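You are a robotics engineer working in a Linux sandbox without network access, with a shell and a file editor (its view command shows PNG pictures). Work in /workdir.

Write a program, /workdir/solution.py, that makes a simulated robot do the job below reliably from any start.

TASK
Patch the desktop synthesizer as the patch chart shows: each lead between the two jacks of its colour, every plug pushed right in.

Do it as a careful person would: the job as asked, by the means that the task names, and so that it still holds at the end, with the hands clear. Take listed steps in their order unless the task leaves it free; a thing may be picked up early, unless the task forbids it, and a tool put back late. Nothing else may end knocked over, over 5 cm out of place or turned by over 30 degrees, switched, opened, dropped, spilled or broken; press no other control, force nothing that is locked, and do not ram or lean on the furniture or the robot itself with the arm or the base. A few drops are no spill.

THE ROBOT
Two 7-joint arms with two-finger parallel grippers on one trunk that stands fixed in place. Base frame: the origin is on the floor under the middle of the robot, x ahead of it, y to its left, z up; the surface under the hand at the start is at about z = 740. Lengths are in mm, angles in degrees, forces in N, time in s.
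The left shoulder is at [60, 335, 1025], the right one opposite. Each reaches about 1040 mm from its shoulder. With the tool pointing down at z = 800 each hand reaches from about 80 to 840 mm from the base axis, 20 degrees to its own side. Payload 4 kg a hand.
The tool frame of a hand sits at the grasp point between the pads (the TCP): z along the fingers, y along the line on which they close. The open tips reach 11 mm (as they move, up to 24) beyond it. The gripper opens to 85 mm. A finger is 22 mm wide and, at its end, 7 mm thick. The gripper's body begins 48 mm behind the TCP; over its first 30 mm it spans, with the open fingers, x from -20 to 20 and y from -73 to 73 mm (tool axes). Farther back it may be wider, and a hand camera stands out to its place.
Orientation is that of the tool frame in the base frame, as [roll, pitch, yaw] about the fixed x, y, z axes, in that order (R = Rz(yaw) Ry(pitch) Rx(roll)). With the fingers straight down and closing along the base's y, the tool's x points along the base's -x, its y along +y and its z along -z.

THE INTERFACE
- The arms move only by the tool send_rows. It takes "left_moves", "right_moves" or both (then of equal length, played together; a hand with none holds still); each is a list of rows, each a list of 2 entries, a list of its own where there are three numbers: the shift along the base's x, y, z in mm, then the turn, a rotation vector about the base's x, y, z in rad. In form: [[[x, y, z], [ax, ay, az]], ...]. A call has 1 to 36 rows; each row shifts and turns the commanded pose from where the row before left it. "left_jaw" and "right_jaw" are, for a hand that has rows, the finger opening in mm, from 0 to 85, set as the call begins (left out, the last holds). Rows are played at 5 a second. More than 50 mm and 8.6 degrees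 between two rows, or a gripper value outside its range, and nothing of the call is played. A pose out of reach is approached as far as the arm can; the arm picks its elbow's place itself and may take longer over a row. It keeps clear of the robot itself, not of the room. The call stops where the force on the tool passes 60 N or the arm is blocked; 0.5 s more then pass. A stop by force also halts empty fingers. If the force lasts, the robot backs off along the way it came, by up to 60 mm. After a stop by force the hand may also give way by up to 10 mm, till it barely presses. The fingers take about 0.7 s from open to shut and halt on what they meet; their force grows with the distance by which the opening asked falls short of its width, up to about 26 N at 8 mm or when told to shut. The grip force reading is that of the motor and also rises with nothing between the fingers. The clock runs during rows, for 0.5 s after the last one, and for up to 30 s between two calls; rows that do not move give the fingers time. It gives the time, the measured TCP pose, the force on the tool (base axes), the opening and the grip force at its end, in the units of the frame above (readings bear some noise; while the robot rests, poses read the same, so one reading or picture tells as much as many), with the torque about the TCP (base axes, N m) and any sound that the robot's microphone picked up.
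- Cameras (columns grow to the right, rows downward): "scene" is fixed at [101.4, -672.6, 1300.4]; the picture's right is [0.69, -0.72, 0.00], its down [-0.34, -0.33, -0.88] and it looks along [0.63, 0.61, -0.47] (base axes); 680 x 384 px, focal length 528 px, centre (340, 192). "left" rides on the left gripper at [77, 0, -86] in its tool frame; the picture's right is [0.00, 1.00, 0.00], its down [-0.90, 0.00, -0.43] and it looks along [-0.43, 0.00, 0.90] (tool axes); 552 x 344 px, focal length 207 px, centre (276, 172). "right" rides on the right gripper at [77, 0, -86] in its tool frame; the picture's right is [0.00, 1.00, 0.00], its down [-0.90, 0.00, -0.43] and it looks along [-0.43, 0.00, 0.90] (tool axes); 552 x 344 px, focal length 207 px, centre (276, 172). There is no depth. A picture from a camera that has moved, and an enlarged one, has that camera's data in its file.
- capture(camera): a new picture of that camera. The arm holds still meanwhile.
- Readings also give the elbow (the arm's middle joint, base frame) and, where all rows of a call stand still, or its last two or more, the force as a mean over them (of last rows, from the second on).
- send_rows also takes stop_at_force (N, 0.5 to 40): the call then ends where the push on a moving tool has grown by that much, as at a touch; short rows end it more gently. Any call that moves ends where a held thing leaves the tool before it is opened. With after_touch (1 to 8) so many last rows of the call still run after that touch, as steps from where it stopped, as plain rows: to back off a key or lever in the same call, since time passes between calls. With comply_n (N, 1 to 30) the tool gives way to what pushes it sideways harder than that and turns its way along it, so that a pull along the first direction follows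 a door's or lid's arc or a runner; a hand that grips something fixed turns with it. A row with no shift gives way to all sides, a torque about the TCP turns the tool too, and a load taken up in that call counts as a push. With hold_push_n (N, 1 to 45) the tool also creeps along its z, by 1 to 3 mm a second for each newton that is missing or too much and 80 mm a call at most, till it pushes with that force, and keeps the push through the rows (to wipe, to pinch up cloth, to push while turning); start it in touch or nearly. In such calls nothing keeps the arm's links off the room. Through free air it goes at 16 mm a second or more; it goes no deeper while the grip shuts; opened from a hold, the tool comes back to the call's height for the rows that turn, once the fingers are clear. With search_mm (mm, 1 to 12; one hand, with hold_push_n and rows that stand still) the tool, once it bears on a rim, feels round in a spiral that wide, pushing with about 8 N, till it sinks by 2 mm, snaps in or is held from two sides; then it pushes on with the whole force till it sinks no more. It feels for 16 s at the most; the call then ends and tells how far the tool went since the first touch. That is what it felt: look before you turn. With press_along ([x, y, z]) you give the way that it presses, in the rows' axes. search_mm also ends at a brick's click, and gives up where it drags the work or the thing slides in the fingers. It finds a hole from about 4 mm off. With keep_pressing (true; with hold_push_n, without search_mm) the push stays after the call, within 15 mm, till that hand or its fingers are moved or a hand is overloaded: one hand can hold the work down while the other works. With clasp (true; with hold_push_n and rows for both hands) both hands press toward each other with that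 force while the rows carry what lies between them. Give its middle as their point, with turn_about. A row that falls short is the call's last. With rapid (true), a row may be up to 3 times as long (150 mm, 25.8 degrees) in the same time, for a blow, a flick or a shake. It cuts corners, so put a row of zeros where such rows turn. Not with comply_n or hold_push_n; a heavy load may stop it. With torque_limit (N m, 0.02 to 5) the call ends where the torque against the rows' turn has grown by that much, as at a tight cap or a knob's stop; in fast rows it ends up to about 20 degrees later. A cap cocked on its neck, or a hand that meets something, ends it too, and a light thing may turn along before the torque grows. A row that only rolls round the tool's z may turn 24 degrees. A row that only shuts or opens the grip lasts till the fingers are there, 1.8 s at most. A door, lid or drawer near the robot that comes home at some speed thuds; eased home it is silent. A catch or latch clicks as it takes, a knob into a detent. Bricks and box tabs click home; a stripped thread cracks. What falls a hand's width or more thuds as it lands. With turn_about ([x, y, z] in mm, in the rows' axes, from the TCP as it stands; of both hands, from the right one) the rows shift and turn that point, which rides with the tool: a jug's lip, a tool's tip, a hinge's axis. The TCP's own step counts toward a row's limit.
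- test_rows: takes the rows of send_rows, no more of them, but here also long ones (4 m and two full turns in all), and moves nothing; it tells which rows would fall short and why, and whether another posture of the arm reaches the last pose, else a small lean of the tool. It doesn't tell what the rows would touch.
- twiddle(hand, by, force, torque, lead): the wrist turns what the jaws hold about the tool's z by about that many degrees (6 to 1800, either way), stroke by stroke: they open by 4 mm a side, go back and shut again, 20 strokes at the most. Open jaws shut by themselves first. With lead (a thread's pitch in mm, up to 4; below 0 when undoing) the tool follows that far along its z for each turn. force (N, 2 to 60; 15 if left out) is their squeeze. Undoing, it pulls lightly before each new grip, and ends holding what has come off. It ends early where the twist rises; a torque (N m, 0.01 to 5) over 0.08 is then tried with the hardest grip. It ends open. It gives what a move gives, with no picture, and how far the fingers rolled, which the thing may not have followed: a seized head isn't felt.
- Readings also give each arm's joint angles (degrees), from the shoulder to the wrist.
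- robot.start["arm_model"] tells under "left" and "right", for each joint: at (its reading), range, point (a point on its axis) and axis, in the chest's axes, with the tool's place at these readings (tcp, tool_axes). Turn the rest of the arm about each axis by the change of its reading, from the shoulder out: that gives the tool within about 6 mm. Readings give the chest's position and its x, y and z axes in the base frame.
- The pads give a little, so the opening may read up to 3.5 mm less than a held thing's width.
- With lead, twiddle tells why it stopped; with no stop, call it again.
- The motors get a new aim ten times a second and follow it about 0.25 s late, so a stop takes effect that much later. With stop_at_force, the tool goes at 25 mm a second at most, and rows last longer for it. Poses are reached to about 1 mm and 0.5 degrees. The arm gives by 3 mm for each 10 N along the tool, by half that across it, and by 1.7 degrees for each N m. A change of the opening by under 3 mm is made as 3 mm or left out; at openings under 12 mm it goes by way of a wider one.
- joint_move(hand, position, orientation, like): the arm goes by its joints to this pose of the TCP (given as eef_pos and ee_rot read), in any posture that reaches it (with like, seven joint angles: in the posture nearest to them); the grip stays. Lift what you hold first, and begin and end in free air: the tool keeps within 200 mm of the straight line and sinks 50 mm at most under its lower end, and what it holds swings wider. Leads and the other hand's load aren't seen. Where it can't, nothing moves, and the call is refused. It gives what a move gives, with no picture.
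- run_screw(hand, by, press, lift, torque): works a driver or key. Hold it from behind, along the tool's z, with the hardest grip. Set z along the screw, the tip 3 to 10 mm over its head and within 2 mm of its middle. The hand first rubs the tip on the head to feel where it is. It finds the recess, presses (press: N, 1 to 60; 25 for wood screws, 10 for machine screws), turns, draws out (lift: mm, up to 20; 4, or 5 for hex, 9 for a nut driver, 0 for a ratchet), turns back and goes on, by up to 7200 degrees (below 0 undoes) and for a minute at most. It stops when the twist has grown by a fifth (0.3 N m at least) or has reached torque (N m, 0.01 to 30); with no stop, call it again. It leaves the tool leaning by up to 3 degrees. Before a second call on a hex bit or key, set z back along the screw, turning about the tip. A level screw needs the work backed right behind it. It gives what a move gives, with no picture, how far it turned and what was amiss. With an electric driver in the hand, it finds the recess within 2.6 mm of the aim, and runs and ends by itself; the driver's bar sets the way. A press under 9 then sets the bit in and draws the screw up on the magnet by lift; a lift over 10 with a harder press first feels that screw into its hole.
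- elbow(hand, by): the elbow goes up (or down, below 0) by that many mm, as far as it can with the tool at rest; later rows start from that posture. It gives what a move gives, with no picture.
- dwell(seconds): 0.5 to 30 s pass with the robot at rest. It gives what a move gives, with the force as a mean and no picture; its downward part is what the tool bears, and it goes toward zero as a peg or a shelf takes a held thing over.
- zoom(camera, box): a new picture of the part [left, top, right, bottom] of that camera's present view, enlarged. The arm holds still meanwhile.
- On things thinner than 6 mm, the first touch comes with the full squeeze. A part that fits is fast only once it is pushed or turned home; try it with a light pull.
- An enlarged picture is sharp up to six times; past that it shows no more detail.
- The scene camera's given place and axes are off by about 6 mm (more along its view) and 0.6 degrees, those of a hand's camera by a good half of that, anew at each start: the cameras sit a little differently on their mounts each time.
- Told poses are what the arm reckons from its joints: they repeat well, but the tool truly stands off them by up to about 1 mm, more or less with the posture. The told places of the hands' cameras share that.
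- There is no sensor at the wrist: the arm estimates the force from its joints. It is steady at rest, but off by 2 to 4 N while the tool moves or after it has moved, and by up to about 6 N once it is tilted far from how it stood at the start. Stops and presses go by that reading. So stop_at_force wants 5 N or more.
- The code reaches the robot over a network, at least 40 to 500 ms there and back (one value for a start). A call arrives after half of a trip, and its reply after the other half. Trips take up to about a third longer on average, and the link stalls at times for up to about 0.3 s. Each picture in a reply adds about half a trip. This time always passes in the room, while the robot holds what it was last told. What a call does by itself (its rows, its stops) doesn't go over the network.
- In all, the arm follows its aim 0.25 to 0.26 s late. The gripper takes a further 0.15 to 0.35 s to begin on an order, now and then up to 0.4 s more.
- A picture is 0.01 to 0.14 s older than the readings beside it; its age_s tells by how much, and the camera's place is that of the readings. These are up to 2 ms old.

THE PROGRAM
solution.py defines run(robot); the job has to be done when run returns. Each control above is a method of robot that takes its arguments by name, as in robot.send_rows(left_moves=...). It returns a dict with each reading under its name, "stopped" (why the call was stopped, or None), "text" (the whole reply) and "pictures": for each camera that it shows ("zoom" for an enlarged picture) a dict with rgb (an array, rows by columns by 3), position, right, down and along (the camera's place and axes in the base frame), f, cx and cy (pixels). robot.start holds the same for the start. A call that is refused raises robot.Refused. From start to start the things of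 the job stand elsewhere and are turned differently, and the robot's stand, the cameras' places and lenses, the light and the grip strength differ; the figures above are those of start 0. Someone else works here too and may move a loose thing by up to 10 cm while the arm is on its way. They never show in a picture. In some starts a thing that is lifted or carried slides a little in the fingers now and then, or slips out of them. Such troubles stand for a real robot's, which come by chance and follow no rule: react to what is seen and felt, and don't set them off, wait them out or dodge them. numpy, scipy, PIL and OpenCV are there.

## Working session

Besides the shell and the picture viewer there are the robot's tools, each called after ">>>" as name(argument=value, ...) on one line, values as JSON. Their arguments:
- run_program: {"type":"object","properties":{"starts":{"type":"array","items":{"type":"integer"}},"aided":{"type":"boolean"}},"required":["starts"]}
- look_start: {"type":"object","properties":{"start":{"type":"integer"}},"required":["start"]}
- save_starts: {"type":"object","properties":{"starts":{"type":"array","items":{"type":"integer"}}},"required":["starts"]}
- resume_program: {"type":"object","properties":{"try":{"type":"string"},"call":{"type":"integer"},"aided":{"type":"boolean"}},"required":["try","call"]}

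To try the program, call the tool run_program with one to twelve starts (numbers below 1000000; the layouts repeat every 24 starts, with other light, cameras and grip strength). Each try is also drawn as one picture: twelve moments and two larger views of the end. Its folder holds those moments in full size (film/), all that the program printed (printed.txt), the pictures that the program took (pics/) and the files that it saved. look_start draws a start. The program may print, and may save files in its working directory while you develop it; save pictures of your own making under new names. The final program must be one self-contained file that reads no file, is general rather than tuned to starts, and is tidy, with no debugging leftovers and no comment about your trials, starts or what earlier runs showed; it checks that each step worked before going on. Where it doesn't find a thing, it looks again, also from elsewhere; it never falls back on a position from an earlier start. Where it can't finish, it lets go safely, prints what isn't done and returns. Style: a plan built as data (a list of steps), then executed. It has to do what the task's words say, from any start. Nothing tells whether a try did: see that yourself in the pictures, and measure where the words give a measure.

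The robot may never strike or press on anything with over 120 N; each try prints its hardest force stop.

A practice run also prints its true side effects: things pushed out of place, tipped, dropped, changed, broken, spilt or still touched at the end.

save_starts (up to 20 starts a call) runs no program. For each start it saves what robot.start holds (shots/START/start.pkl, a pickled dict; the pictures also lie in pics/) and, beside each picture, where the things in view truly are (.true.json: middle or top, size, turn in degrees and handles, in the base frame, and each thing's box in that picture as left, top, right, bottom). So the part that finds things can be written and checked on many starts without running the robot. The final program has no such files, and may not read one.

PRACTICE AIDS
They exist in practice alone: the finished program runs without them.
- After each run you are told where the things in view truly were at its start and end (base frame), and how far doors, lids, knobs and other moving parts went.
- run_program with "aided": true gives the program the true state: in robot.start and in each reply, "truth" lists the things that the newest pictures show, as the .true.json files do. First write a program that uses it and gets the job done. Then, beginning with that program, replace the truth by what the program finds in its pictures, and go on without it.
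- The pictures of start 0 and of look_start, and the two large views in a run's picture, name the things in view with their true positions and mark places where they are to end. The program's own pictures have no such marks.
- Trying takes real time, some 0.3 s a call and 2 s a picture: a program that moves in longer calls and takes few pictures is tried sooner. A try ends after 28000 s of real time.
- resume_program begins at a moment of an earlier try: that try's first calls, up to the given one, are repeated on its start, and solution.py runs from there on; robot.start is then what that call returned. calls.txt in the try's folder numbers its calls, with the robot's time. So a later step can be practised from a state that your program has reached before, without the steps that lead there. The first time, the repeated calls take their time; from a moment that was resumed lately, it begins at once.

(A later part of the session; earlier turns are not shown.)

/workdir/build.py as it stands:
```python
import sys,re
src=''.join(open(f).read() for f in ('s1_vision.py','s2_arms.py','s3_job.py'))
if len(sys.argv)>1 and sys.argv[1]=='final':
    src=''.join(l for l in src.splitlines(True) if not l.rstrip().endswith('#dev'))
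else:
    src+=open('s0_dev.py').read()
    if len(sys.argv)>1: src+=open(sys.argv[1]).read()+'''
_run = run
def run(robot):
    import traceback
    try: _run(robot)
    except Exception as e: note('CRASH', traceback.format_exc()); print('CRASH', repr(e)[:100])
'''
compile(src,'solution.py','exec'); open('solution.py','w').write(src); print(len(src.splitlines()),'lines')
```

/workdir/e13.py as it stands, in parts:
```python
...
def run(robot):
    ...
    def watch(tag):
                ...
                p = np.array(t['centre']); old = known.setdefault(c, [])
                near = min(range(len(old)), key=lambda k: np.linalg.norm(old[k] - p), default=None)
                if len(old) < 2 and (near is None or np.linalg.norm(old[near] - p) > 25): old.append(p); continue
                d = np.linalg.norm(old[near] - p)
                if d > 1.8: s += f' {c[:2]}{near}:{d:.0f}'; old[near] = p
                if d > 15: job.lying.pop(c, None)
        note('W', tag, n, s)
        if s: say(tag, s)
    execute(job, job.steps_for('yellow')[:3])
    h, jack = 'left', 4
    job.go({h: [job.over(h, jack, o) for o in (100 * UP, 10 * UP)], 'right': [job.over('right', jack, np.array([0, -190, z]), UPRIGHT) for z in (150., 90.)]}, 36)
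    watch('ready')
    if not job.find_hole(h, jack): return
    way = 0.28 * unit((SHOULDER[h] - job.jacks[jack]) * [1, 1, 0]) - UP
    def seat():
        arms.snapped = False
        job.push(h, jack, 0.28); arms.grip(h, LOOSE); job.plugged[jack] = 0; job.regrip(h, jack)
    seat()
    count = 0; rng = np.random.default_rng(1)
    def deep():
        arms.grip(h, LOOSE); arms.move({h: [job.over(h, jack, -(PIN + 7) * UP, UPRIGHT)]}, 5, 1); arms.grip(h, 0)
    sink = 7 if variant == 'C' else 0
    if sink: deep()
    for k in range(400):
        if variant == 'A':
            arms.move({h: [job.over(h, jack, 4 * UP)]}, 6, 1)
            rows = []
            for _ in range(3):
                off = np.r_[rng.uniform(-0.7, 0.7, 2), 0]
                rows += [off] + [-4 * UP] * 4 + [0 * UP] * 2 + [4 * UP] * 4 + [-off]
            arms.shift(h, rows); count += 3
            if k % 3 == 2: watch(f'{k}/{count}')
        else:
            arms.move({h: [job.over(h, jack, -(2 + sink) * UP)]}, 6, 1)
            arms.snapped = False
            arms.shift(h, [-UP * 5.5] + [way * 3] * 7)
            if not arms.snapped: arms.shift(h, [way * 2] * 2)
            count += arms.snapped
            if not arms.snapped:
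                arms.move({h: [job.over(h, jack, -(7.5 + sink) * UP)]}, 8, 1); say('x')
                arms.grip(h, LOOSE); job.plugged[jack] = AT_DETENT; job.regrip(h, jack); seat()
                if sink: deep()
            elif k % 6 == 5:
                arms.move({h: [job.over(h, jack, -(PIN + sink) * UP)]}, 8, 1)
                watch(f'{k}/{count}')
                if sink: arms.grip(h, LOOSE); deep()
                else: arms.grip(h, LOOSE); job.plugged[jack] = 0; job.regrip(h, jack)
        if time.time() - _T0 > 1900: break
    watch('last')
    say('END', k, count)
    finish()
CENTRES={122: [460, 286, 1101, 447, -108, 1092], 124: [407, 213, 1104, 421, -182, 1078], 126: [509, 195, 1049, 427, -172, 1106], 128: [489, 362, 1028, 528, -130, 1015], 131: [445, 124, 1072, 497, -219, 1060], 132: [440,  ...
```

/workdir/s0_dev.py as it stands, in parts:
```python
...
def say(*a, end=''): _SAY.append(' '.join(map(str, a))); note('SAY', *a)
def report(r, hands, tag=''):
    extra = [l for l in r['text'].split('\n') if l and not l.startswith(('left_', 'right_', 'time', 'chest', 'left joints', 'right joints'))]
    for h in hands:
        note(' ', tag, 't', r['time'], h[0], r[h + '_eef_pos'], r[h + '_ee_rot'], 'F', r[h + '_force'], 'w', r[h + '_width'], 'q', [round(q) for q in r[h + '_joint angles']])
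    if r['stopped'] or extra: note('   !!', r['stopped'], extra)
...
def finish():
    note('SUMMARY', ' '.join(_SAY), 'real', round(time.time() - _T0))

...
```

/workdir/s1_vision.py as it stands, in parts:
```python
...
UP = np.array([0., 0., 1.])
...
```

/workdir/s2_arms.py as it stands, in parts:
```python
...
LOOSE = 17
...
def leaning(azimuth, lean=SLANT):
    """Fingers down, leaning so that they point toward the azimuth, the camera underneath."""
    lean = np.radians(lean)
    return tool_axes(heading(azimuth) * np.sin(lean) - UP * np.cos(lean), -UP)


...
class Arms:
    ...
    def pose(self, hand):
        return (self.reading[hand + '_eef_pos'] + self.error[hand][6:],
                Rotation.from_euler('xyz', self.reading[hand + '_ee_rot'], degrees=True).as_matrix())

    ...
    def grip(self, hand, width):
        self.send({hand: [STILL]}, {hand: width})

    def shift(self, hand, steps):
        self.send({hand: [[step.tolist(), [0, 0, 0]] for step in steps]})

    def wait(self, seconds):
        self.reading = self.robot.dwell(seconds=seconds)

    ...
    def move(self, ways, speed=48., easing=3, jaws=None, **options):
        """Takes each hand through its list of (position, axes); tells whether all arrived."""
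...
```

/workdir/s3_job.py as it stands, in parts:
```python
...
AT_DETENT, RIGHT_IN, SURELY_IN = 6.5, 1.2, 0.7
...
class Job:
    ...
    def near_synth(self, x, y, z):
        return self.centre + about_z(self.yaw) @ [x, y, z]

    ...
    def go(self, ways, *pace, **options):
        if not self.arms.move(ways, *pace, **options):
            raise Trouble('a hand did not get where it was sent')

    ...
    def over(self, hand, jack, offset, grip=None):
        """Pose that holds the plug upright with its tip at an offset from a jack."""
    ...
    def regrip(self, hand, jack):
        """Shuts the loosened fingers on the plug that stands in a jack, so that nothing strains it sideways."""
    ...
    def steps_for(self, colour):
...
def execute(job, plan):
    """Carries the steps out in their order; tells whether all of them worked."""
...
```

```bash
cd /workdir; python3 - <<'E'
s=open('e13.py').read()
a=s.index("            arms.move({h: [job.over(h, jack, -(2 + sink) * UP)]}, 6, 1)\n"); b=s.index("        if time.time() - _T0 > 1900")
new='''            if fresh: arms.move({h: [job.over(h, jack, -(2 + sink) * UP)]}, 6, 1); fresh = False
            arms.snapped = False; travel = 21; z = arms.pose(h)[0][2] - 5.5
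            arms.shift(h, [-UP * 5.5] + [way * 3] * 7)
            if not arms.snapped: arms.shift(h, [way * 2] * 2); travel += 4
            count += arms.snapped
            if arms.snapped and k % 6 != 5:
                arms.shift(h, [-way * travel / 3] * 3 + [UP * 5.5])
                continue
            arms.shift(h, [(-travel * way - (z - arms.pose(h)[0][2] - 1) * UP) / 3] * 3); fresh = True
            if not arms.snapped:
                say('x'); arms.grip(h, LOOSE); job.plugged[jack] = AT_DETENT; job.regrip(h, jack); seat()
                if sink: deep()
            elif sink: deep()
            else: arms.grip(h, LOOSE); job.plugged[jack] = 0; job.regrip(h, jack)
            watch(f'{k}/{count}')
'''
s=s[:a]+new+s[b:]
s=s.replace("count = 0; rng","count = 0; fresh = True; rng")
open('e13.py','w').write(s)
E
python3 build.py e13.py
```

```text
1343 lines
```

>>> run_program(starts=[122,124,126,128,131,132,133,134,135,143,146,96], aided=true)

```text
start 122: the program ran to its end; ended at 520 s after 171 calls; force stops 0; side effects: patch yellow a is still touched; patch yellow b is still touched; picture: runs/041_start122/film.png
truly, at the start (base frame, mm): red synth lead middle [651.0, -215.0, 756.0]; red patch plug middle [635.0, -106.0, 760.0], turned 180.0 degrees; red patch plug middle [673.0, -107.0, 760.0], turned -2.0 degrees; blue synth lead middle [748.0, 475.0, 756.0]; blue patch plug middle [726.0, 368.0, 760.0], turned 176.0 degrees; blue patch plug middle [764.0, 367.0, 760.0], turned 0.0 degrees; yellow synth lead middle [803.0, -219.0, 756.0]; yellow patch plug middle [787.0, -110.0, 760.0], turned 180.0 degrees; yellow patch plug middle [825.0, -112.0, 760.0], turned -3.0 degrees; green synth lead middle [596.0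, 480.0, 756.0]; green patch plug middle [574.0, 372.0, 760.0], turned 176.0 degrees; green patch plug middle [612.0, 371.0, 760.0], turned 1.0 degrees; orange synth lead middle [824.0, 473.0, 756.0]; orange patch plug middle [802.0, 365.0, 760.0], turned 177.0 degrees; orange patch plug middle [840.0, 364.0, 760.0], turned 0.0 degrees; purple synth lead middle [727.0, -217.0, 756.0]
truly, at the end (base frame, mm): red synth lead middle [651.0, -215.0, 756.0]; red patch plug middle [635.0, -106.0, 760.0], turned 180.0 degrees; red patch plug middle [673.0, -107.0, 760.0], turned -3.0 degrees; blue synth lead middle [748.0, 475.0, 756.0]; blue patch plug middle [726.0, 368.0, 760.0], turned 177.0 degrees; blue patch plug middle [764.0, 367.0, 760.0], turned -1.0 degrees; yellow synth lead middle [671.0, 39.0, 906.0]; yellow patch plug middle [646.0, -38.0, 920.0], turned 11.0 degrees; yellow patch plug middle [640.0, 149.0, 829.0], turned -177.0 degrees; green synth lead middle [596.0, 480.0, 756.0]; green patch plug middle [574.0, 372.0, 760.0], turned 177.0 degrees; green patch plug middle [612.0, 371.0, 760.0], turned -1.0 degrees; orange synth lead middle [824.0, 473.0, 756.0]; orange patch plug middle [802.0, 365.0, 760.0], turned 177.0 degrees; orange patch plug middle [840.0, 364.0, 760.0], turned -1.0 degrees; purple synth lead middle [727.0, -217.0, 756.0]

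start 124: the program ran to its end; ended at 104 s after 57 calls; force stops 0; side effects: patch yellow a is still touched; picture: runs/041_start124/film.png
truly, at the start (base frame, mm): red synth lead middle [654.0, -217.0, 756.0]; red patch plug middle [636.0, -109.0, 760.0], turned -179.0 degrees; red patch plug middle [674.0, -109.0, 760.0], turned -1.0 degrees; blue synth lead middle [736.0, 474.0, 756.0]; blue patch plug middle [717.0, 366.0, 760.0], turned 177.0 degrees; blue patch plug middle [754.0, 366.0, 760.0], turned 1.0 degrees; yellow synth lead middle [806.0, -219.0, 756.0]; yellow patch plug middle [788.0, -110.0, 760.0], turned -179.0 degrees; yellow patch plug middle [826.0, -111.0, 760.0], turned -1.0 degrees; green synth lead middle [585.0, 476.0, 756.0]; green patch plug middle [565.0, 368.0, 760.0], turned 177.0 degrees; green patch plug middle [602.0, 367.0, 760.0], turned 2.0 degrees; orange synth lead middle [812.0, 474.0, 756.0]; orange patch plug middle [793.0, 366.0, 760.0], turned 178.0 degrees; orange patch plug middle [830.0, 365.0, 760.0], turned 1.0 degrees; purple synth lead middle [730.0, -218.0, 756.0]
truly, at the end (base frame, mm): red synth lead middle [654.0, -217.0, 756.0]; red patch plug middle [636.0, -109.0, 760.0], turned -179.0 degrees; red patch plug middle [674.0, -109.0, 760.0], turned -1.0 degrees; blue synth lead middle [736.0, 474.0, 756.0]; blue patch plug middle [717.0, 366.0, 760.0], turned 179.0 degrees; blue patch plug middle [754.0, 366.0, 760.0], turned 0.0 degrees; yellow synth lead middle [681.0, 0.0, 882.0]; yellow patch plug middle [641.0, -42.0, 918.0], turned 21.0 degrees; yellow patch plug middle [623.0, 127.0, 811.0], turned -137.0 degrees; green synth lead middle [585.0, 476.0, 756.0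]; green patch plug middle [565.0, 368.0, 760.0], turned 178.0 degrees; green patch plug middle [602.0, 367.0, 760.0], turned 0.0 degrees; orange synth lead middle [812.0, 474.0, 756.0]; orange patch plug middle [793.0, 366.0, 760.0], turned 179.0 degrees; orange patch plug middle [830.0, 365.0, 760.0], turned 0.0 degrees; purple synth lead middle [730.0, -218.0, 756.0]
CRASH Trouble('a yellow plug is not in the fingers')

start 126: the program ran to its end; ended at 142 s after 64 calls; force stops 0; side effects: patch yellow a is still touched; picture: runs/041_start126/film.png
truly, at the start (base frame, mm): red synth lead middle [661.0, -271.0, 756.0]; red patch plug middle [641.0, -163.0, 760.0], turned -178.0 degrees; red patch plug middle [679.0, -163.0, 760.0], turned 0.0 degrees; blue synth lead middle [731.0, 422.0, 756.0]; blue patch plug middle [713.0, 313.0, 760.0], turned 178.0 degrees; blue patch plug middle [751.0, 314.0, 760.0], turned 2.0 degrees; yellow synth lead middle [813.0, -270.0, 756.0]; yellow patch plug middle [793.0, -162.0, 760.0], turned -178.0 degrees; yellow patch plug middle [831.0, -162.0, 760.0], turned 0.0 degrees; green synth lead middle [579.0, 421.0, 756.0]; green patch plug middle [561.0, 312.0, 760.0], turned 178.0 degrees; green patch plug middle [599.0, 312.0, 760.0], turned 3.0 degrees; orange synth lead middle [807.0, 422.0, 756.0]; orange patch plug middle [789.0, 314.0, 760.0], turned 179.0 degrees; orange patch plug middle [827.0, 314.0, 760.0], turned 3.0 degrees; purple synth lead middle [737.0, -271.0, 756.0]
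truly, at the end (base frame, mm): red synth lead middle [661.0, -271.0, 756.0]; red patch plug middle [641.0, -163.0, 760.0], turned -177.0 degrees; red patch plug middle [679.0, -163.0, 760.0], turned -1.0 degrees; blue synth lead middle [731.0, 422.0, 756.0]; blue patch plug middle [713.0, 313.0, 760.0], turned 180.0 degrees; blue patch plug middle [751.0, 314.0, 760.0], turned 1.0 degrees; yellow synth lead middle [677.0, -76.0, 873.0]; yellow patch plug middle [642.0, -96.0, 918.0], turned 20.0 degrees; yellow patch plug middle [630.0, 46.0, 806.0], turned -164.0 degrees; green synth lead middle [579.0, 421.0, 756.0]; green patch plug middle [561.0, 312.0, 760.0], turned 179.0 degrees; green patch plug middle [599.0, 312.0, 760.0], turned 2.0 degrees; orange synth lead middle [807.0, 422.0, 756.0]; orange patch plug middle [789.0, 314.0, 760.0], turned 180.0 degrees; orange patch plug middle [827.0, 314.0, 760.0], turned 3.0 degrees; purple synth lead middle [737.0, -271.0, 756.0]
CRASH Trouble('a yellow plug is not in the fingers')

start 128: the program ran to its end; ended at 551 s after 166 calls; force stops 0; side effects: patch yellow a is still touched; patch yellow b is still touched; picture: runs/041_start128/film.png
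truly, at the start (base frame, mm): red synth lead middle [648.0, -126.0, 756.0]; red patch plug middle [634.0, -17.0, 760.0], turned 179.0 degrees; red patch plug middle [672.0, -18.0, 760.0], turned -3.0 degrees; blue synth lead middle [755.0, 563.0, 756.0]; blue patch plug middle [731.0, 455.0, 760.0], turned 175.0 degrees; blue patch plug middle [769.0, 454.0, 760.0], turned -1.0 degrees; yellow synth lead middle [800.0, -132.0, 756.0]; yellow patch plug middle [786.0, -24.0, 760.0], turned 179.0 degrees; yellow patch plug middle [824.0, -25.0, 760.0], turned -3.0 degrees; green synth lead middle [603.0, 569.0, 756.0]; green patch plug middle [579.0, 462.0, 760.0], turned 175.0 degrees; green patch plug middle [617.0, 460.0, 760.0], turned 0.0 degrees; orange synth lead middle [831.0, 559.0, 756.0]; orange patch plug middle [807.0, 452.0, 760.0], turned 176.0 degrees; orange patch plug middle [845.0, 450.0, 760.0], turned -1.0 degrees; purple synth lead middle [724.0, -129.0, 756.0]
truly, at the end (base frame, mm): red synth lead middle [648.0, -126.0, 756.0]; red patch plug middle [634.0, -17.0, 760.0], turned -179.0 degrees; red patch plug middle [672.0, -18.0, 760.0], turned -4.0 degrees; blue synth lead middle [755.0, 563.0, 756.0]; blue patch plug middle [731.0, 455.0, 760.0], turned 177.0 degrees; blue patch plug middle [769.0, 454.0, 760.0], turned -2.0 degrees; yellow synth lead middle [675.0, 129.0, 905.0]; yellow patch plug middle [648.0, 51.0, 918.0], turned 23.0 degrees; yellow patch plug middle [642.0, 239.0, 828.0], turned -177.0 degrees; green synth lead middle [603.0, 569.0, 756.0]; green patch plug middle [579.0, 462.0, 760.0], turned 176.0 degrees; green patch plug middle [617.0, 460.0, 760.0], turned -2.0 degrees; orange synth lead middle [831.0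, 559.0, 756.0]; orange patch plug middle [807.0, 452.0, 760.0], turned 177.0 degrees; orange patch plug middle [845.0, 450.0, 760.0], turned -2.0 degrees; purple synth lead middle [724.0, -129.0, 756.0]

start 131: the program ran to its end; ended at 533 s after 327 calls; force stops 0; side effects: patch yellow a is still touched; patch yellow b is still touched; picture: runs/041_start131/film.png
truly, at the start (base frame, mm): red synth lead middle [661.0, -314.0, 756.0]; red patch plug middle [638.0, -206.0, 760.0], turned -176.0 degrees; red patch plug middle [675.0, -205.0, 760.0], turned 1.0 degrees; blue synth lead middle [711.0, 381.0, 756.0]; blue patch plug middle [696.0, 273.0, 760.0], turned 180.0 degrees; blue patch plug middle [734.0, 274.0, 760.0], turned 4.0 degrees; yellow synth lead middle [812.0, -308.0, 756.0]; yellow patch plug middle [789.0, -200.0, 760.0], turned -177.0 degrees; yellow patch plug middle [827.0, -199.0, 760.0], turned 1.0 degrees; green synth lead middle [559.0, 376.0, 756.0]; green patch plug middle [544.0, 267.0, 760.0], turned 180.0 degrees; green patch plug middle [582.0, 268.0, 760.0], turned 5.0 degrees; orange synth lead middle [787.0, 384.0, 756.0]; orange patch plug middle [772.0, 275.0, 760.0], turned -179.0 degrees; orange patch plug middle [810.0, 277.0, 760.0], turned 4.0 degrees; purple synth lead middle [737.0, -311.0, 756.0]
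truly, at the end (base frame, mm): red synth lead middle [661.0, -314.0, 756.0]; red patch plug middle [638.0, -206.0, 760.0], turned -177.0 degrees; red patch plug middle [675.0, -205.0, 760.0], turned 0.0 degrees; blue synth lead middle [711.0, 381.0, 756.0]; blue patch plug middle [696.0, 273.0, 760.0], turned -178.0 degrees; blue patch plug middle [734.0, 274.0, 760.0], turned 3.0 degrees; yellow synth lead middle [655.0, -61.0, 897.0]; yellow patch plug middle [630.0, -139.0, 919.0], turned 22.0 degrees; yellow patch plug middle [624.0, 49.0, 809.0], turned -178.0 degrees; green synth lead middle [559.0, 376.0, 756.0]; green patch plug middle [544.0, 267.0, 760.0], turned -179.0 degrees; green patch plug middle [582.0, 268.0, 760.0], turned 3.0 degrees; orange synth lead middle [787.0, 384.0, 756.0]; orange patch plug middle [772.0, 275.0, 760.0], turned -179.0 degrees; orange patch plug middle [810.0, 277.0, 760.0], turned 3.0 degrees; purple synth lead middle [737.0, -311.0, 756.0]

start 132: the program ran to its end; ended at 117 s after 70 calls; force stops 0; side effects: patch yellow a is still touched; picture: runs/041_start132/film.png
truly, at the start (base frame, mm): red synth lead middle [649.0, -312.0, 756.0]; red patch plug middle [629.0, -204.0, 760.0], turned -178.0 degrees; red patch plug middle [667.0, -204.0, 760.0], turned 0.0 degrees; blue synth lead middle [721.0, 381.0, 756.0]; blue patch plug middle [703.0, 272.0, 760.0], turned 178.0 degrees; blue patch plug middle [741.0, 272.0, 760.0], turned 2.0 degrees; yellow synth lead middle [801.0, -312.0, 756.0]; yellow patch plug middle [781.0, -204.0, 760.0], turned -178.0 degrees; yellow patch plug middle [819.0, -203.0, 760.0], turned -1.0 degrees; green synth lead middle [569.0, 380.0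, 756.0]; green patch plug middle [551.0, 271.0, 760.0], turned 178.0 degrees; green patch plug middle [589.0, 272.0, 760.0], turned 3.0 degrees; orange synth lead middle [797.0, 381.0, 756.0]; orange patch plug middle [779.0, 273.0, 760.0], turned 179.0 degrees; orange patch plug middle [817.0, 273.0, 760.0], turned 2.0 degrees; purple synth lead middle [725.0, -312.0, 756.0]
truly, at the end (base frame, mm): red synth lead middle [649.0, -312.0, 756.0]; red patch plug middle [629.0, -204.0, 760.0], turned -177.0 degrees; red patch plug middle [667.0, -204.0, 760.0], turned -3.0 degrees; blue synth lead middle [721.0, 381.0, 756.0]; blue patch plug middle [703.0, 272.0, 760.0], turned 180.0 degrees; blue patch plug middle [741.0, 272.0, 760.0], turned 1.0 degrees; yellow synth lead middle [648.0, -99.0, 868.0]; yellow patch plug middle [632.0, -137.0, 919.0], turned 19.0 degrees; yellow patch plug middle [573.0, 12.0, 770.0], turned -149.0 degrees; green synth lead middle [569.0, 380.0, 756.0]; green patch plug middle [551.0, 271.0, 760.0], turned 180.0 degrees; green patch plug middle [589.0, 272.0, 760.0], turned 1.0 degrees; orange synth lead middle [797.0, 381.0, 756.0]; orange patch plug middle [779.0, 273.0, 760.0], turned 180.0 degrees; orange patch plug middle [817.0, 273.0, 760.0], turned 1.0 degrees; purple synth lead middle [725.0, -312.0, 756.0]
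CRASH Trouble('a yellow plug is not in the fingers')

start 133: the program ran to its end; ended at 90 s after 56 calls; force stops 0; side effects: patch yellow a is still touched; patch yellow b does not stay where it was left; picture: runs/041_start133/film.png
truly, at the start (base frame, mm): red synth lead middle [663.0, -334.0, 756.0]; red patch plug middle [642.0, -226.0, 760.0], turned -178.0 degrees; red patch plug middle [680.0, -226.0, 760.0], turned 0.0 degrees; blue synth lead middle [727.0, 360.0, 756.0]; blue patch plug middle [710.0, 251.0, 760.0], turned 179.0 degrees; blue patch plug middle [748.0, 252.0, 760.0], turned 2.0 degrees; yellow synth lead middle [815.0, -332.0, 756.0]; yellow patch plug middle [794.0, -224.0, 760.0], turned -178.0 degrees; yellow patch plug middle [832.0, -223.0, 760.0], turned 0.0 degrees; green synth lead middle [575.0, 357.0, 756.0]; green patch plug middle [558.0, 249.0, 760.0], turned 178.0 degrees; green patch plug middle [596.0, 249.0, 760.0], turned 3.0 degrees; orange synth lead middle [803.0, 361.0, 756.0]; orange patch plug middle [786.0, 252.0, 760.0], turned 179.0 degrees; orange patch plug middle [824.0, 253.0, 760.0], turned 3.0 degrees; purple synth lead middle [739.0, -333.0, 756.0]
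truly, at the end (base frame, mm): red synth lead middle [663.0, -334.0, 756.0]; red patch plug middle [642.0, -226.0, 760.0], turned -178.0 degrees; red patch plug middle [680.0, -226.0, 760.0], turned 0.0 degrees; blue synth lead middle [727.0, 360.0, 756.0]; blue patch plug middle [710.0, 251.0, 760.0], turned 178.0 degrees; blue patch plug middle [748.0, 252.0, 760.0], turned 2.0 degrees; yellow synth lead middle [661.0, -125.0, 876.0]; yellow patch plug middle [639.0, -159.0, 919.0], turned 24.0 degrees; yellow patch plug middle [626.0, 14.0, 809.0], turned -176.0 degrees; green synth lead middle [575.0, 357.0, 756.0]; green patch plug middle [558.0, 249.0, 760.0], turned 178.0 degrees; green patch plug middle [596.0, 249.0, 760.0], turned 3.0 degrees; orange synth lead middle [803.0, 361.0, 756.0]; orange patch plug middle [786.0, 252.0, 760.0], turned 179.0 degrees; orange patch plug middle [824.0, 253.0, 760.0], turned 3.0 degrees; purple synth lead middle [739.0, -333.0, 756.0]
CRASH Trouble('a yellow plug is not in the fingers')

start 134: the program ran to its end; ended at 501 s after 317 calls; force stops 0; side effects: patch yellow a is still touched; patch yellow b is still touched; picture: runs/041_start134/film.png
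truly, at the start (base frame, mm): red synth lead middle [644.0, -331.0, 756.0]; red patch plug middle [624.0, -223.0, 760.0], turned -178.0 degrees; red patch plug middle [662.0, -223.0, 760.0], turned 0.0 degrees; blue synth lead middle [713.0, 362.0, 756.0]; blue patch plug middle [695.0, 254.0, 760.0], turned 178.0 degrees; blue patch plug middle [733.0, 254.0, 760.0], turned 2.0 degrees; yellow synth lead middle [796.0, -330.0, 756.0]; yellow patch plug middle [776.0, -222.0, 760.0], turned -178.0 degrees; yellow patch plug middle [814.0, -221.0, 760.0], turned 0.0 degrees; green synth lead middle [561.0, 361.0, 756.0]; green patch plug middle [543.0, 252.0, 760.0], turned 178.0 degrees; green patch plug middle [581.0, 252.0, 760.0], turned 3.0 degrees; orange synth lead middle [789.0, 363.0, 756.0]; orange patch plug middle [771.0, 254.0, 760.0], turned 179.0 degrees; orange patch plug middle [809.0, 255.0, 760.0], turned 3.0 degrees; purple synth lead middle [720.0, -331.0, 756.0]
truly, at the end (base frame, mm): red synth lead middle [644.0, -331.0, 756.0]; red patch plug middle [624.0, -223.0, 760.0], turned -179.0 degrees; red patch plug middle [662.0, -223.0, 760.0], turned 0.0 degrees; blue synth lead middle [713.0, 362.0, 756.0]; blue patch plug middle [695.0, 254.0, 760.0], turned 180.0 degrees; blue patch plug middle [733.0, 254.0, 760.0], turned 2.0 degrees; yellow synth lead middle [650.0, -77.0, 898.0]; yellow patch plug middle [624.0, -156.0, 919.0], turned 29.0 degrees; yellow patch plug middle [619.0, 33.0, 809.0], turned -178.0 degrees; green synth lead middle [561.0, 361.0, 756.0]; green patch plug middle [543.0, 252.0, 760.0], turned 180.0 degrees; green patch plug middle [581.0, 252.0, 760.0], turned 2.0 degrees; orange synth lead middle [789.0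, 363.0, 756.0]; orange patch plug middle [771.0, 254.0, 760.0], turned 179.0 degrees; orange patch plug middle [809.0, 255.0, 760.0], turned 1.0 degrees; purple synth lead middle [720.0, -331.0, 756.0]

start 135: the program ran to its end; ended at 211 s after 114 calls; force stops 0; side effects: patch yellow a is still touched; picture: runs/041_start135/film.png
truly, at the start (base frame, mm): red synth lead middle [660.0, -329.0, 756.0]; red patch plug middle [638.0, -221.0, 760.0], turned -177.0 degrees; red patch plug middle [676.0, -220.0, 760.0], turned 1.0 degrees; blue synth lead middle [715.0, 366.0, 756.0]; blue patch plug middle [699.0, 257.0, 760.0], turned 179.0 degrees; blue patch plug middle [737.0, 258.0, 760.0], turned 3.0 degrees; yellow synth lead middle [812.0, -324.0, 756.0]; yellow patch plug middle [790.0, -217.0, 760.0], turned -177.0 degrees; yellow patch plug middle [828.0, -216.0, 760.0], turned 1.0 degrees; green synth lead middle [563.0, 361.0, 756.0]; green patch plug middle [547.0, 252.0, 760.0], turned 179.0 degrees; green patch plug middle [585.0, 253.0, 760.0], turned 4.0 degrees; orange synth lead middle [791.0, 368.0, 756.0]; orange patch plug middle [775.0, 259.0, 760.0], turned -180.0 degrees; orange patch plug middle [813.0, 260.0, 760.0], turned 4.0 degrees; purple synth lead middle [736.0, -327.0, 756.0]
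truly, at the end (base frame, mm): red synth lead middle [660.0, -329.0, 756.0]; red patch plug middle [638.0, -221.0, 760.0], turned -176.0 degrees; red patch plug middle [676.0, -220.0, 760.0], turned 1.0 degrees; blue synth lead middle [715.0, 366.0, 756.0]; blue patch plug middle [699.0, 257.0, 760.0], turned -179.0 degrees; blue patch plug middle [737.0, 258.0, 760.0], turned 3.0 degrees; yellow synth lead middle [669.0, -122.0, 872.0]; yellow patch plug middle [632.0, -154.0, 918.0], turned 28.0 degrees; yellow patch plug middle [653.0, 17.0, 806.0], turned 180.0 degrees; green synth lead middle [563.0, 361.0, 756.0]; green patch plug middle [547.0, 252.0, 760.0], turned -179.0 degrees; green patch plug middle [585.0, 253.0, 760.0], turned 2.0 degrees; orange synth lead middle [791.0, 368.0, 756.0]; orange patch plug middle [775.0, 259.0, 760.0], turned -179.0 degrees; orange patch plug middle [813.0, 260.0, 760.0], turned 2.0 degrees; purple synth lead middle [736.0, -327.0, 756.0]
CRASH Trouble('a yellow plug is not in the fingers')

start 143: the program ran to its end; ended at 515 s after 172 calls; force stops 0; side effects: patch yellow a is still touched; patch yellow b is still touched; picture: runs/041_start143/film.png
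truly, at the start (base frame, mm): red synth lead middle [664.0, -220.0, 756.0]; red patch plug middle [645.0, -111.0, 760.0], turned -179.0 degrees; red patch plug middle [683.0, -111.0, 760.0], turned -1.0 degrees; blue synth lead middle [741.0, 473.0, 756.0]; blue patch plug middle [722.0, 365.0, 760.0], turned 178.0 degrees; blue patch plug middle [759.0, 365.0, 760.0], turned 1.0 degrees; yellow synth lead middle [816.0, -220.0, 756.0]; yellow patch plug middle [797.0, -111.0, 760.0], turned -179.0 degrees; yellow patch plug middle [835.0, -111.0, 760.0], turned -1.0 degrees; green synth lead middle [589.0, 473.0, 756.0]; green patch plug middle [570.0, 365.0, 760.0], turned 177.0 degrees; green patch plug middle [607.0, 365.0, 760.0], turned 2.0 degrees; orange synth lead middle [817.0, 473.0, 756.0]; orange patch plug middle [798.0, 365.0, 760.0], turned 178.0 degrees; orange patch plug middle [835.0, 365.0, 760.0], turned 2.0 degrees; purple synth lead middle [740.0, -220.0, 756.0]
truly, at the end (base frame, mm): red synth lead middle [664.0, -220.0, 756.0]; red patch plug middle [645.0, -111.0, 760.0], turned -178.0 degrees; red patch plug middle [683.0, -111.0, 760.0], turned -1.0 degrees; blue synth lead middle [741.0, 473.0, 756.0]; blue patch plug middle [722.0, 365.0, 760.0], turned 178.0 degrees; blue patch plug middle [759.0, 365.0, 760.0], turned 0.0 degrees; yellow synth lead middle [664.0, 34.0, 903.0]; yellow patch plug middle [649.0, -45.0, 918.0], turned 16.0 degrees; yellow patch plug middle [643.0, 146.0, 828.0], turned 137.0 degrees; green synth lead middle [589.0, 473.0, 756.0]; green patch plug middle [570.0, 365.0, 760.0], turned 179.0 degrees; green patch plug middle [607.0, 365.0, 760.0], turned 2.0 degrees; orange synth lead middle [817.0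, 473.0, 756.0]; orange patch plug middle [798.0, 365.0, 760.0], turned 179.0 degrees; orange patch plug middle [835.0, 365.0, 760.0], turned 1.0 degrees; purple synth lead middle [740.0, -220.0, 756.0]

start 146: the program ran to its end; ended at 95 s after 58 calls; force stops 0; side effects: patch yellow a is still touched; patch yellow b is still touched; picture: runs/041_start146/film.png
truly, at the start (base frame, mm): red synth lead middle [651.0, -215.0, 756.0]; red patch plug middle [635.0, -106.0, 760.0], turned 180.0 degrees; red patch plug middle [673.0, -107.0, 760.0], turned -2.0 degrees; blue synth lead middle [748.0, 475.0, 756.0]; blue patch plug middle [726.0, 368.0, 760.0], turned 176.0 degrees; blue patch plug middle [764.0, 367.0, 760.0], turned 0.0 degrees; yellow synth lead middle [803.0, -219.0, 756.0]; yellow patch plug middle [787.0, -110.0, 760.0], turned 180.0 degrees; yellow patch plug middle [825.0, -112.0, 760.0], turned -3.0 degrees; green synth lead middle [596.0, 480.0, 756.0]; green patch plug middle [574.0, 372.0, 760.0], turned 176.0 degrees; green patch plug middle [612.0, 371.0, 760.0], turned 1.0 degrees; orange synth lead middle [824.0, 473.0, 756.0]; orange patch plug middle [802.0, 365.0, 760.0], turned 177.0 degrees; orange patch plug middle [840.0, 364.0, 760.0], turned 0.0 degrees; purple synth lead middle [727.0, -217.0, 756.0]
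truly, at the end (base frame, mm): red synth lead middle [651.0, -215.0, 756.0]; red patch plug middle [635.0, -106.0, 760.0], turned 179.0 degrees; red patch plug middle [673.0, -107.0, 760.0], turned -3.0 degrees; blue synth lead middle [748.0, 475.0, 756.0]; blue patch plug middle [726.0, 368.0, 760.0], turned 177.0 degrees; blue patch plug middle [764.0, 367.0, 760.0], turned -1.0 degrees; yellow synth lead middle [668.0, 37.0, 896.0]; yellow patch plug middle [645.0, -38.0, 919.0], turned 21.0 degrees; yellow patch plug middle [641.0, 149.0, 809.0], turned 161.0 degrees; green synth lead middle [596.0, 480.0, 756.0]; green patch plug middle [574.0, 372.0, 760.0], turned 177.0 degrees; green patch plug middle [612.0, 371.0, 760.0], turned -1.0 degrees; orange synth lead middle [824.0, 473.0, 756.0]; orange patch plug middle [802.0, 365.0, 760.0], turned 177.0 degrees; orange patch plug middle [839.0, 364.0, 760.0], turned -1.0 degrees; purple synth lead middle [727.0, -217.0, 756.0]
CRASH Trouble('a yellow plug is not in the fingers')

start 96: the program ran to its end; ended at 171 s after 114 calls; force stops 0; side effects: patch yellow a is still touched; picture: runs/041_start96/film.png
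truly, at the start (base frame, mm): red synth lead middle [660.0, -328.0, 756.0]; red patch plug middle [640.0, -220.0, 760.0], turned -178.0 degrees; red patch plug middle [678.0, -220.0, 760.0], turned 0.0 degrees; blue synth lead middle [730.0, 365.0, 756.0]; blue patch plug middle [712.0, 256.0, 760.0], turned 178.0 degrees; blue patch plug middle [750.0, 257.0, 760.0], turned 2.0 degrees; yellow synth lead middle [812.0, -327.0, 756.0]; yellow patch plug middle [792.0, -219.0, 760.0], turned -178.0 degrees; yellow patch plug middle [830.0, -219.0, 760.0], turned 0.0 degrees; green synth lead middle [578.0, 363.0, 756.0]; green patch plug middle [560.0, 255.0, 760.0], turned 178.0 degrees; green patch plug middle [598.0, 255.0, 760.0], turned 3.0 degrees; orange synth lead middle [806.0, 365.0, 756.0]; orange patch plug middle [788.0, 257.0, 760.0], turned 179.0 degrees; orange patch plug middle [826.0, 257.0, 760.0], turned 3.0 degrees; purple synth lead middle [736.0, -328.0, 756.0]
truly, at the end (base frame, mm): red synth lead middle [660.0, -328.0, 756.0]; red patch plug middle [640.0, -220.0, 760.0], turned -176.0 degrees; red patch plug middle [678.0, -220.0, 760.0], turned -2.0 degrees; blue synth lead middle [730.0, 365.0, 756.0]; blue patch plug middle [712.0, 256.0, 760.0], turned -180.0 degrees; blue patch plug middle [750.0, 257.0, 760.0], turned 1.0 degrees; yellow synth lead middle [661.0, -134.0, 870.0]; yellow patch plug middle [640.0, -153.0, 920.0], turned 27.0 degrees; yellow patch plug middle [585.0, -34.0, 770.0], turned -148.0 degrees; green synth lead middle [578.0, 363.0, 756.0]; green patch plug middle [560.0, 255.0, 760.0], turned -180.0 degrees; green patch plug middle [598.0, 255.0, 760.0], turned 1.0 degrees; orange synth lead middle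 [806.0, 365.0, 756.0]; orange patch plug middle [788.0, 257.0, 760.0], turned 180.0 degrees; orange patch plug middle [826.0, 257.0, 760.0], turned 1.0 degrees; purple synth lead middle [736.0, -328.0, 756.0]
CRASH Trouble('a yellow plug is not in the fingers')
```

```bash
cd /workdir; for r in runs/041*; do echo -n "$r "; grep -h "^SAY" $r/log.txt | sed 's/^SAY//' | tr '\n' ' ' | sed 's/POP//g; s/  */ /g' | sed 's/\(^.\{30\}\).*\(.\{40\}$\)/\1 ... \2/'; echo; grep -h "^W .*:" $r/log.txt | head -3; done
```

```text
runs/041_start122  A yel 8 pS14 END 44 135 
runs/041_start124  B yel 1 s 10 pS20 x 
runs/041_start126  C yel 0 s 6 yel 1 s 6 px26 px31 x 
runs/041_start128  A yel 10 pS17 END 42 129 
runs/041_start131  B yel 9 pS12 pS17 x pS12 pS18 x pS15 END 83 82 
runs/041_start132  C yel 8 pS14 pS18 x 
runs/041_start133  B yel 9 pS20 x 
runs/041_start134  B yel 10 pS24 x px20 px23 px28 END 83 83 
runs/041_start135  C yel 0 s 10 pS15 x 
runs/041_start143  A yel 1 s 9 pS17 END 44 135 
runs/041_start146  B yel 10 pS15 x 
runs/041_start96  C yel 11 pS11 pS16 x 
```

```bash
cd /workdir; sed -i "s/note(' ', tag, 't', r\['time'\], h\[0\]/note(' ', tag, 't', r['time'], 'R', round(time.time() - _T0, 1), h[0]/" s0_dev.py; python3 - <<'E'
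s=open('e13.py').read()
a=s.index("    execute(job, job.steps_for('yellow')[:3])"); b=s.index("CENTRES=")
new='''    h = 'left'; axes = leaning(-20, 10)
    spot = job.near_synth(-36, 0, 0)
    job.go({h: [(spot + 120 * UP, axes), (spot + 40 * UP, axes)]}, 36, jaws={h: 0})
    arms.move({h: [(spot + 10 * UP, axes)]}, 2, 1, stop_at_force=6)
    z = arms.pose(h)[0]
    arms.move({h: [(z + 8 * UP, axes)]}, 6, 1)
    watch('ready')
    count = 0
    down, up = [-4 * UP] * 3 + [0 * UP], [6 * UP] * 2
    for k in range(1000):
        if variant == 'A': arms.shift(h, (down + up + [0 * UP] * 12) * 2); count += 2
        if variant == 'B': arms.shift(h, down + up); arms.wait(8); count += 1
        if variant == 'C':
            arms.move({h: [(z - 8 * UP, axes)]}, 3, 1, stop_at_force=8)
            arms.move({h: [(z + 8 * UP, axes)]}, 6, 1); arms.wait(1.5); count += 1
        if variant == 'D':
            arms.shift(h, [-4 * UP] * 5); arms.shift(h, [10 * UP] * 2); arms.wait(1); count += 1
            if k % 10 != 9: robot.zoom(camera='left', box=[200, 100, 300, 170])
        if k % 10 == 9: watch(f'{k}/{count}')
        if time.time() - _T0 > 720: break
    watch('last')
    say('END', k, count)
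    finish()
'''
s=s[:a]+new+s[b:]
import re
s=re.sub(r"key = \{.*\}","key = {122:'A',124:'B',126:'C',128:'D',131:'A',132:'B',133:'C',134:'D'}",s)
open('e14.py','w').write(s)
E
python3 build.py e14.py; nproc
```

```text
1322 lines
2
```

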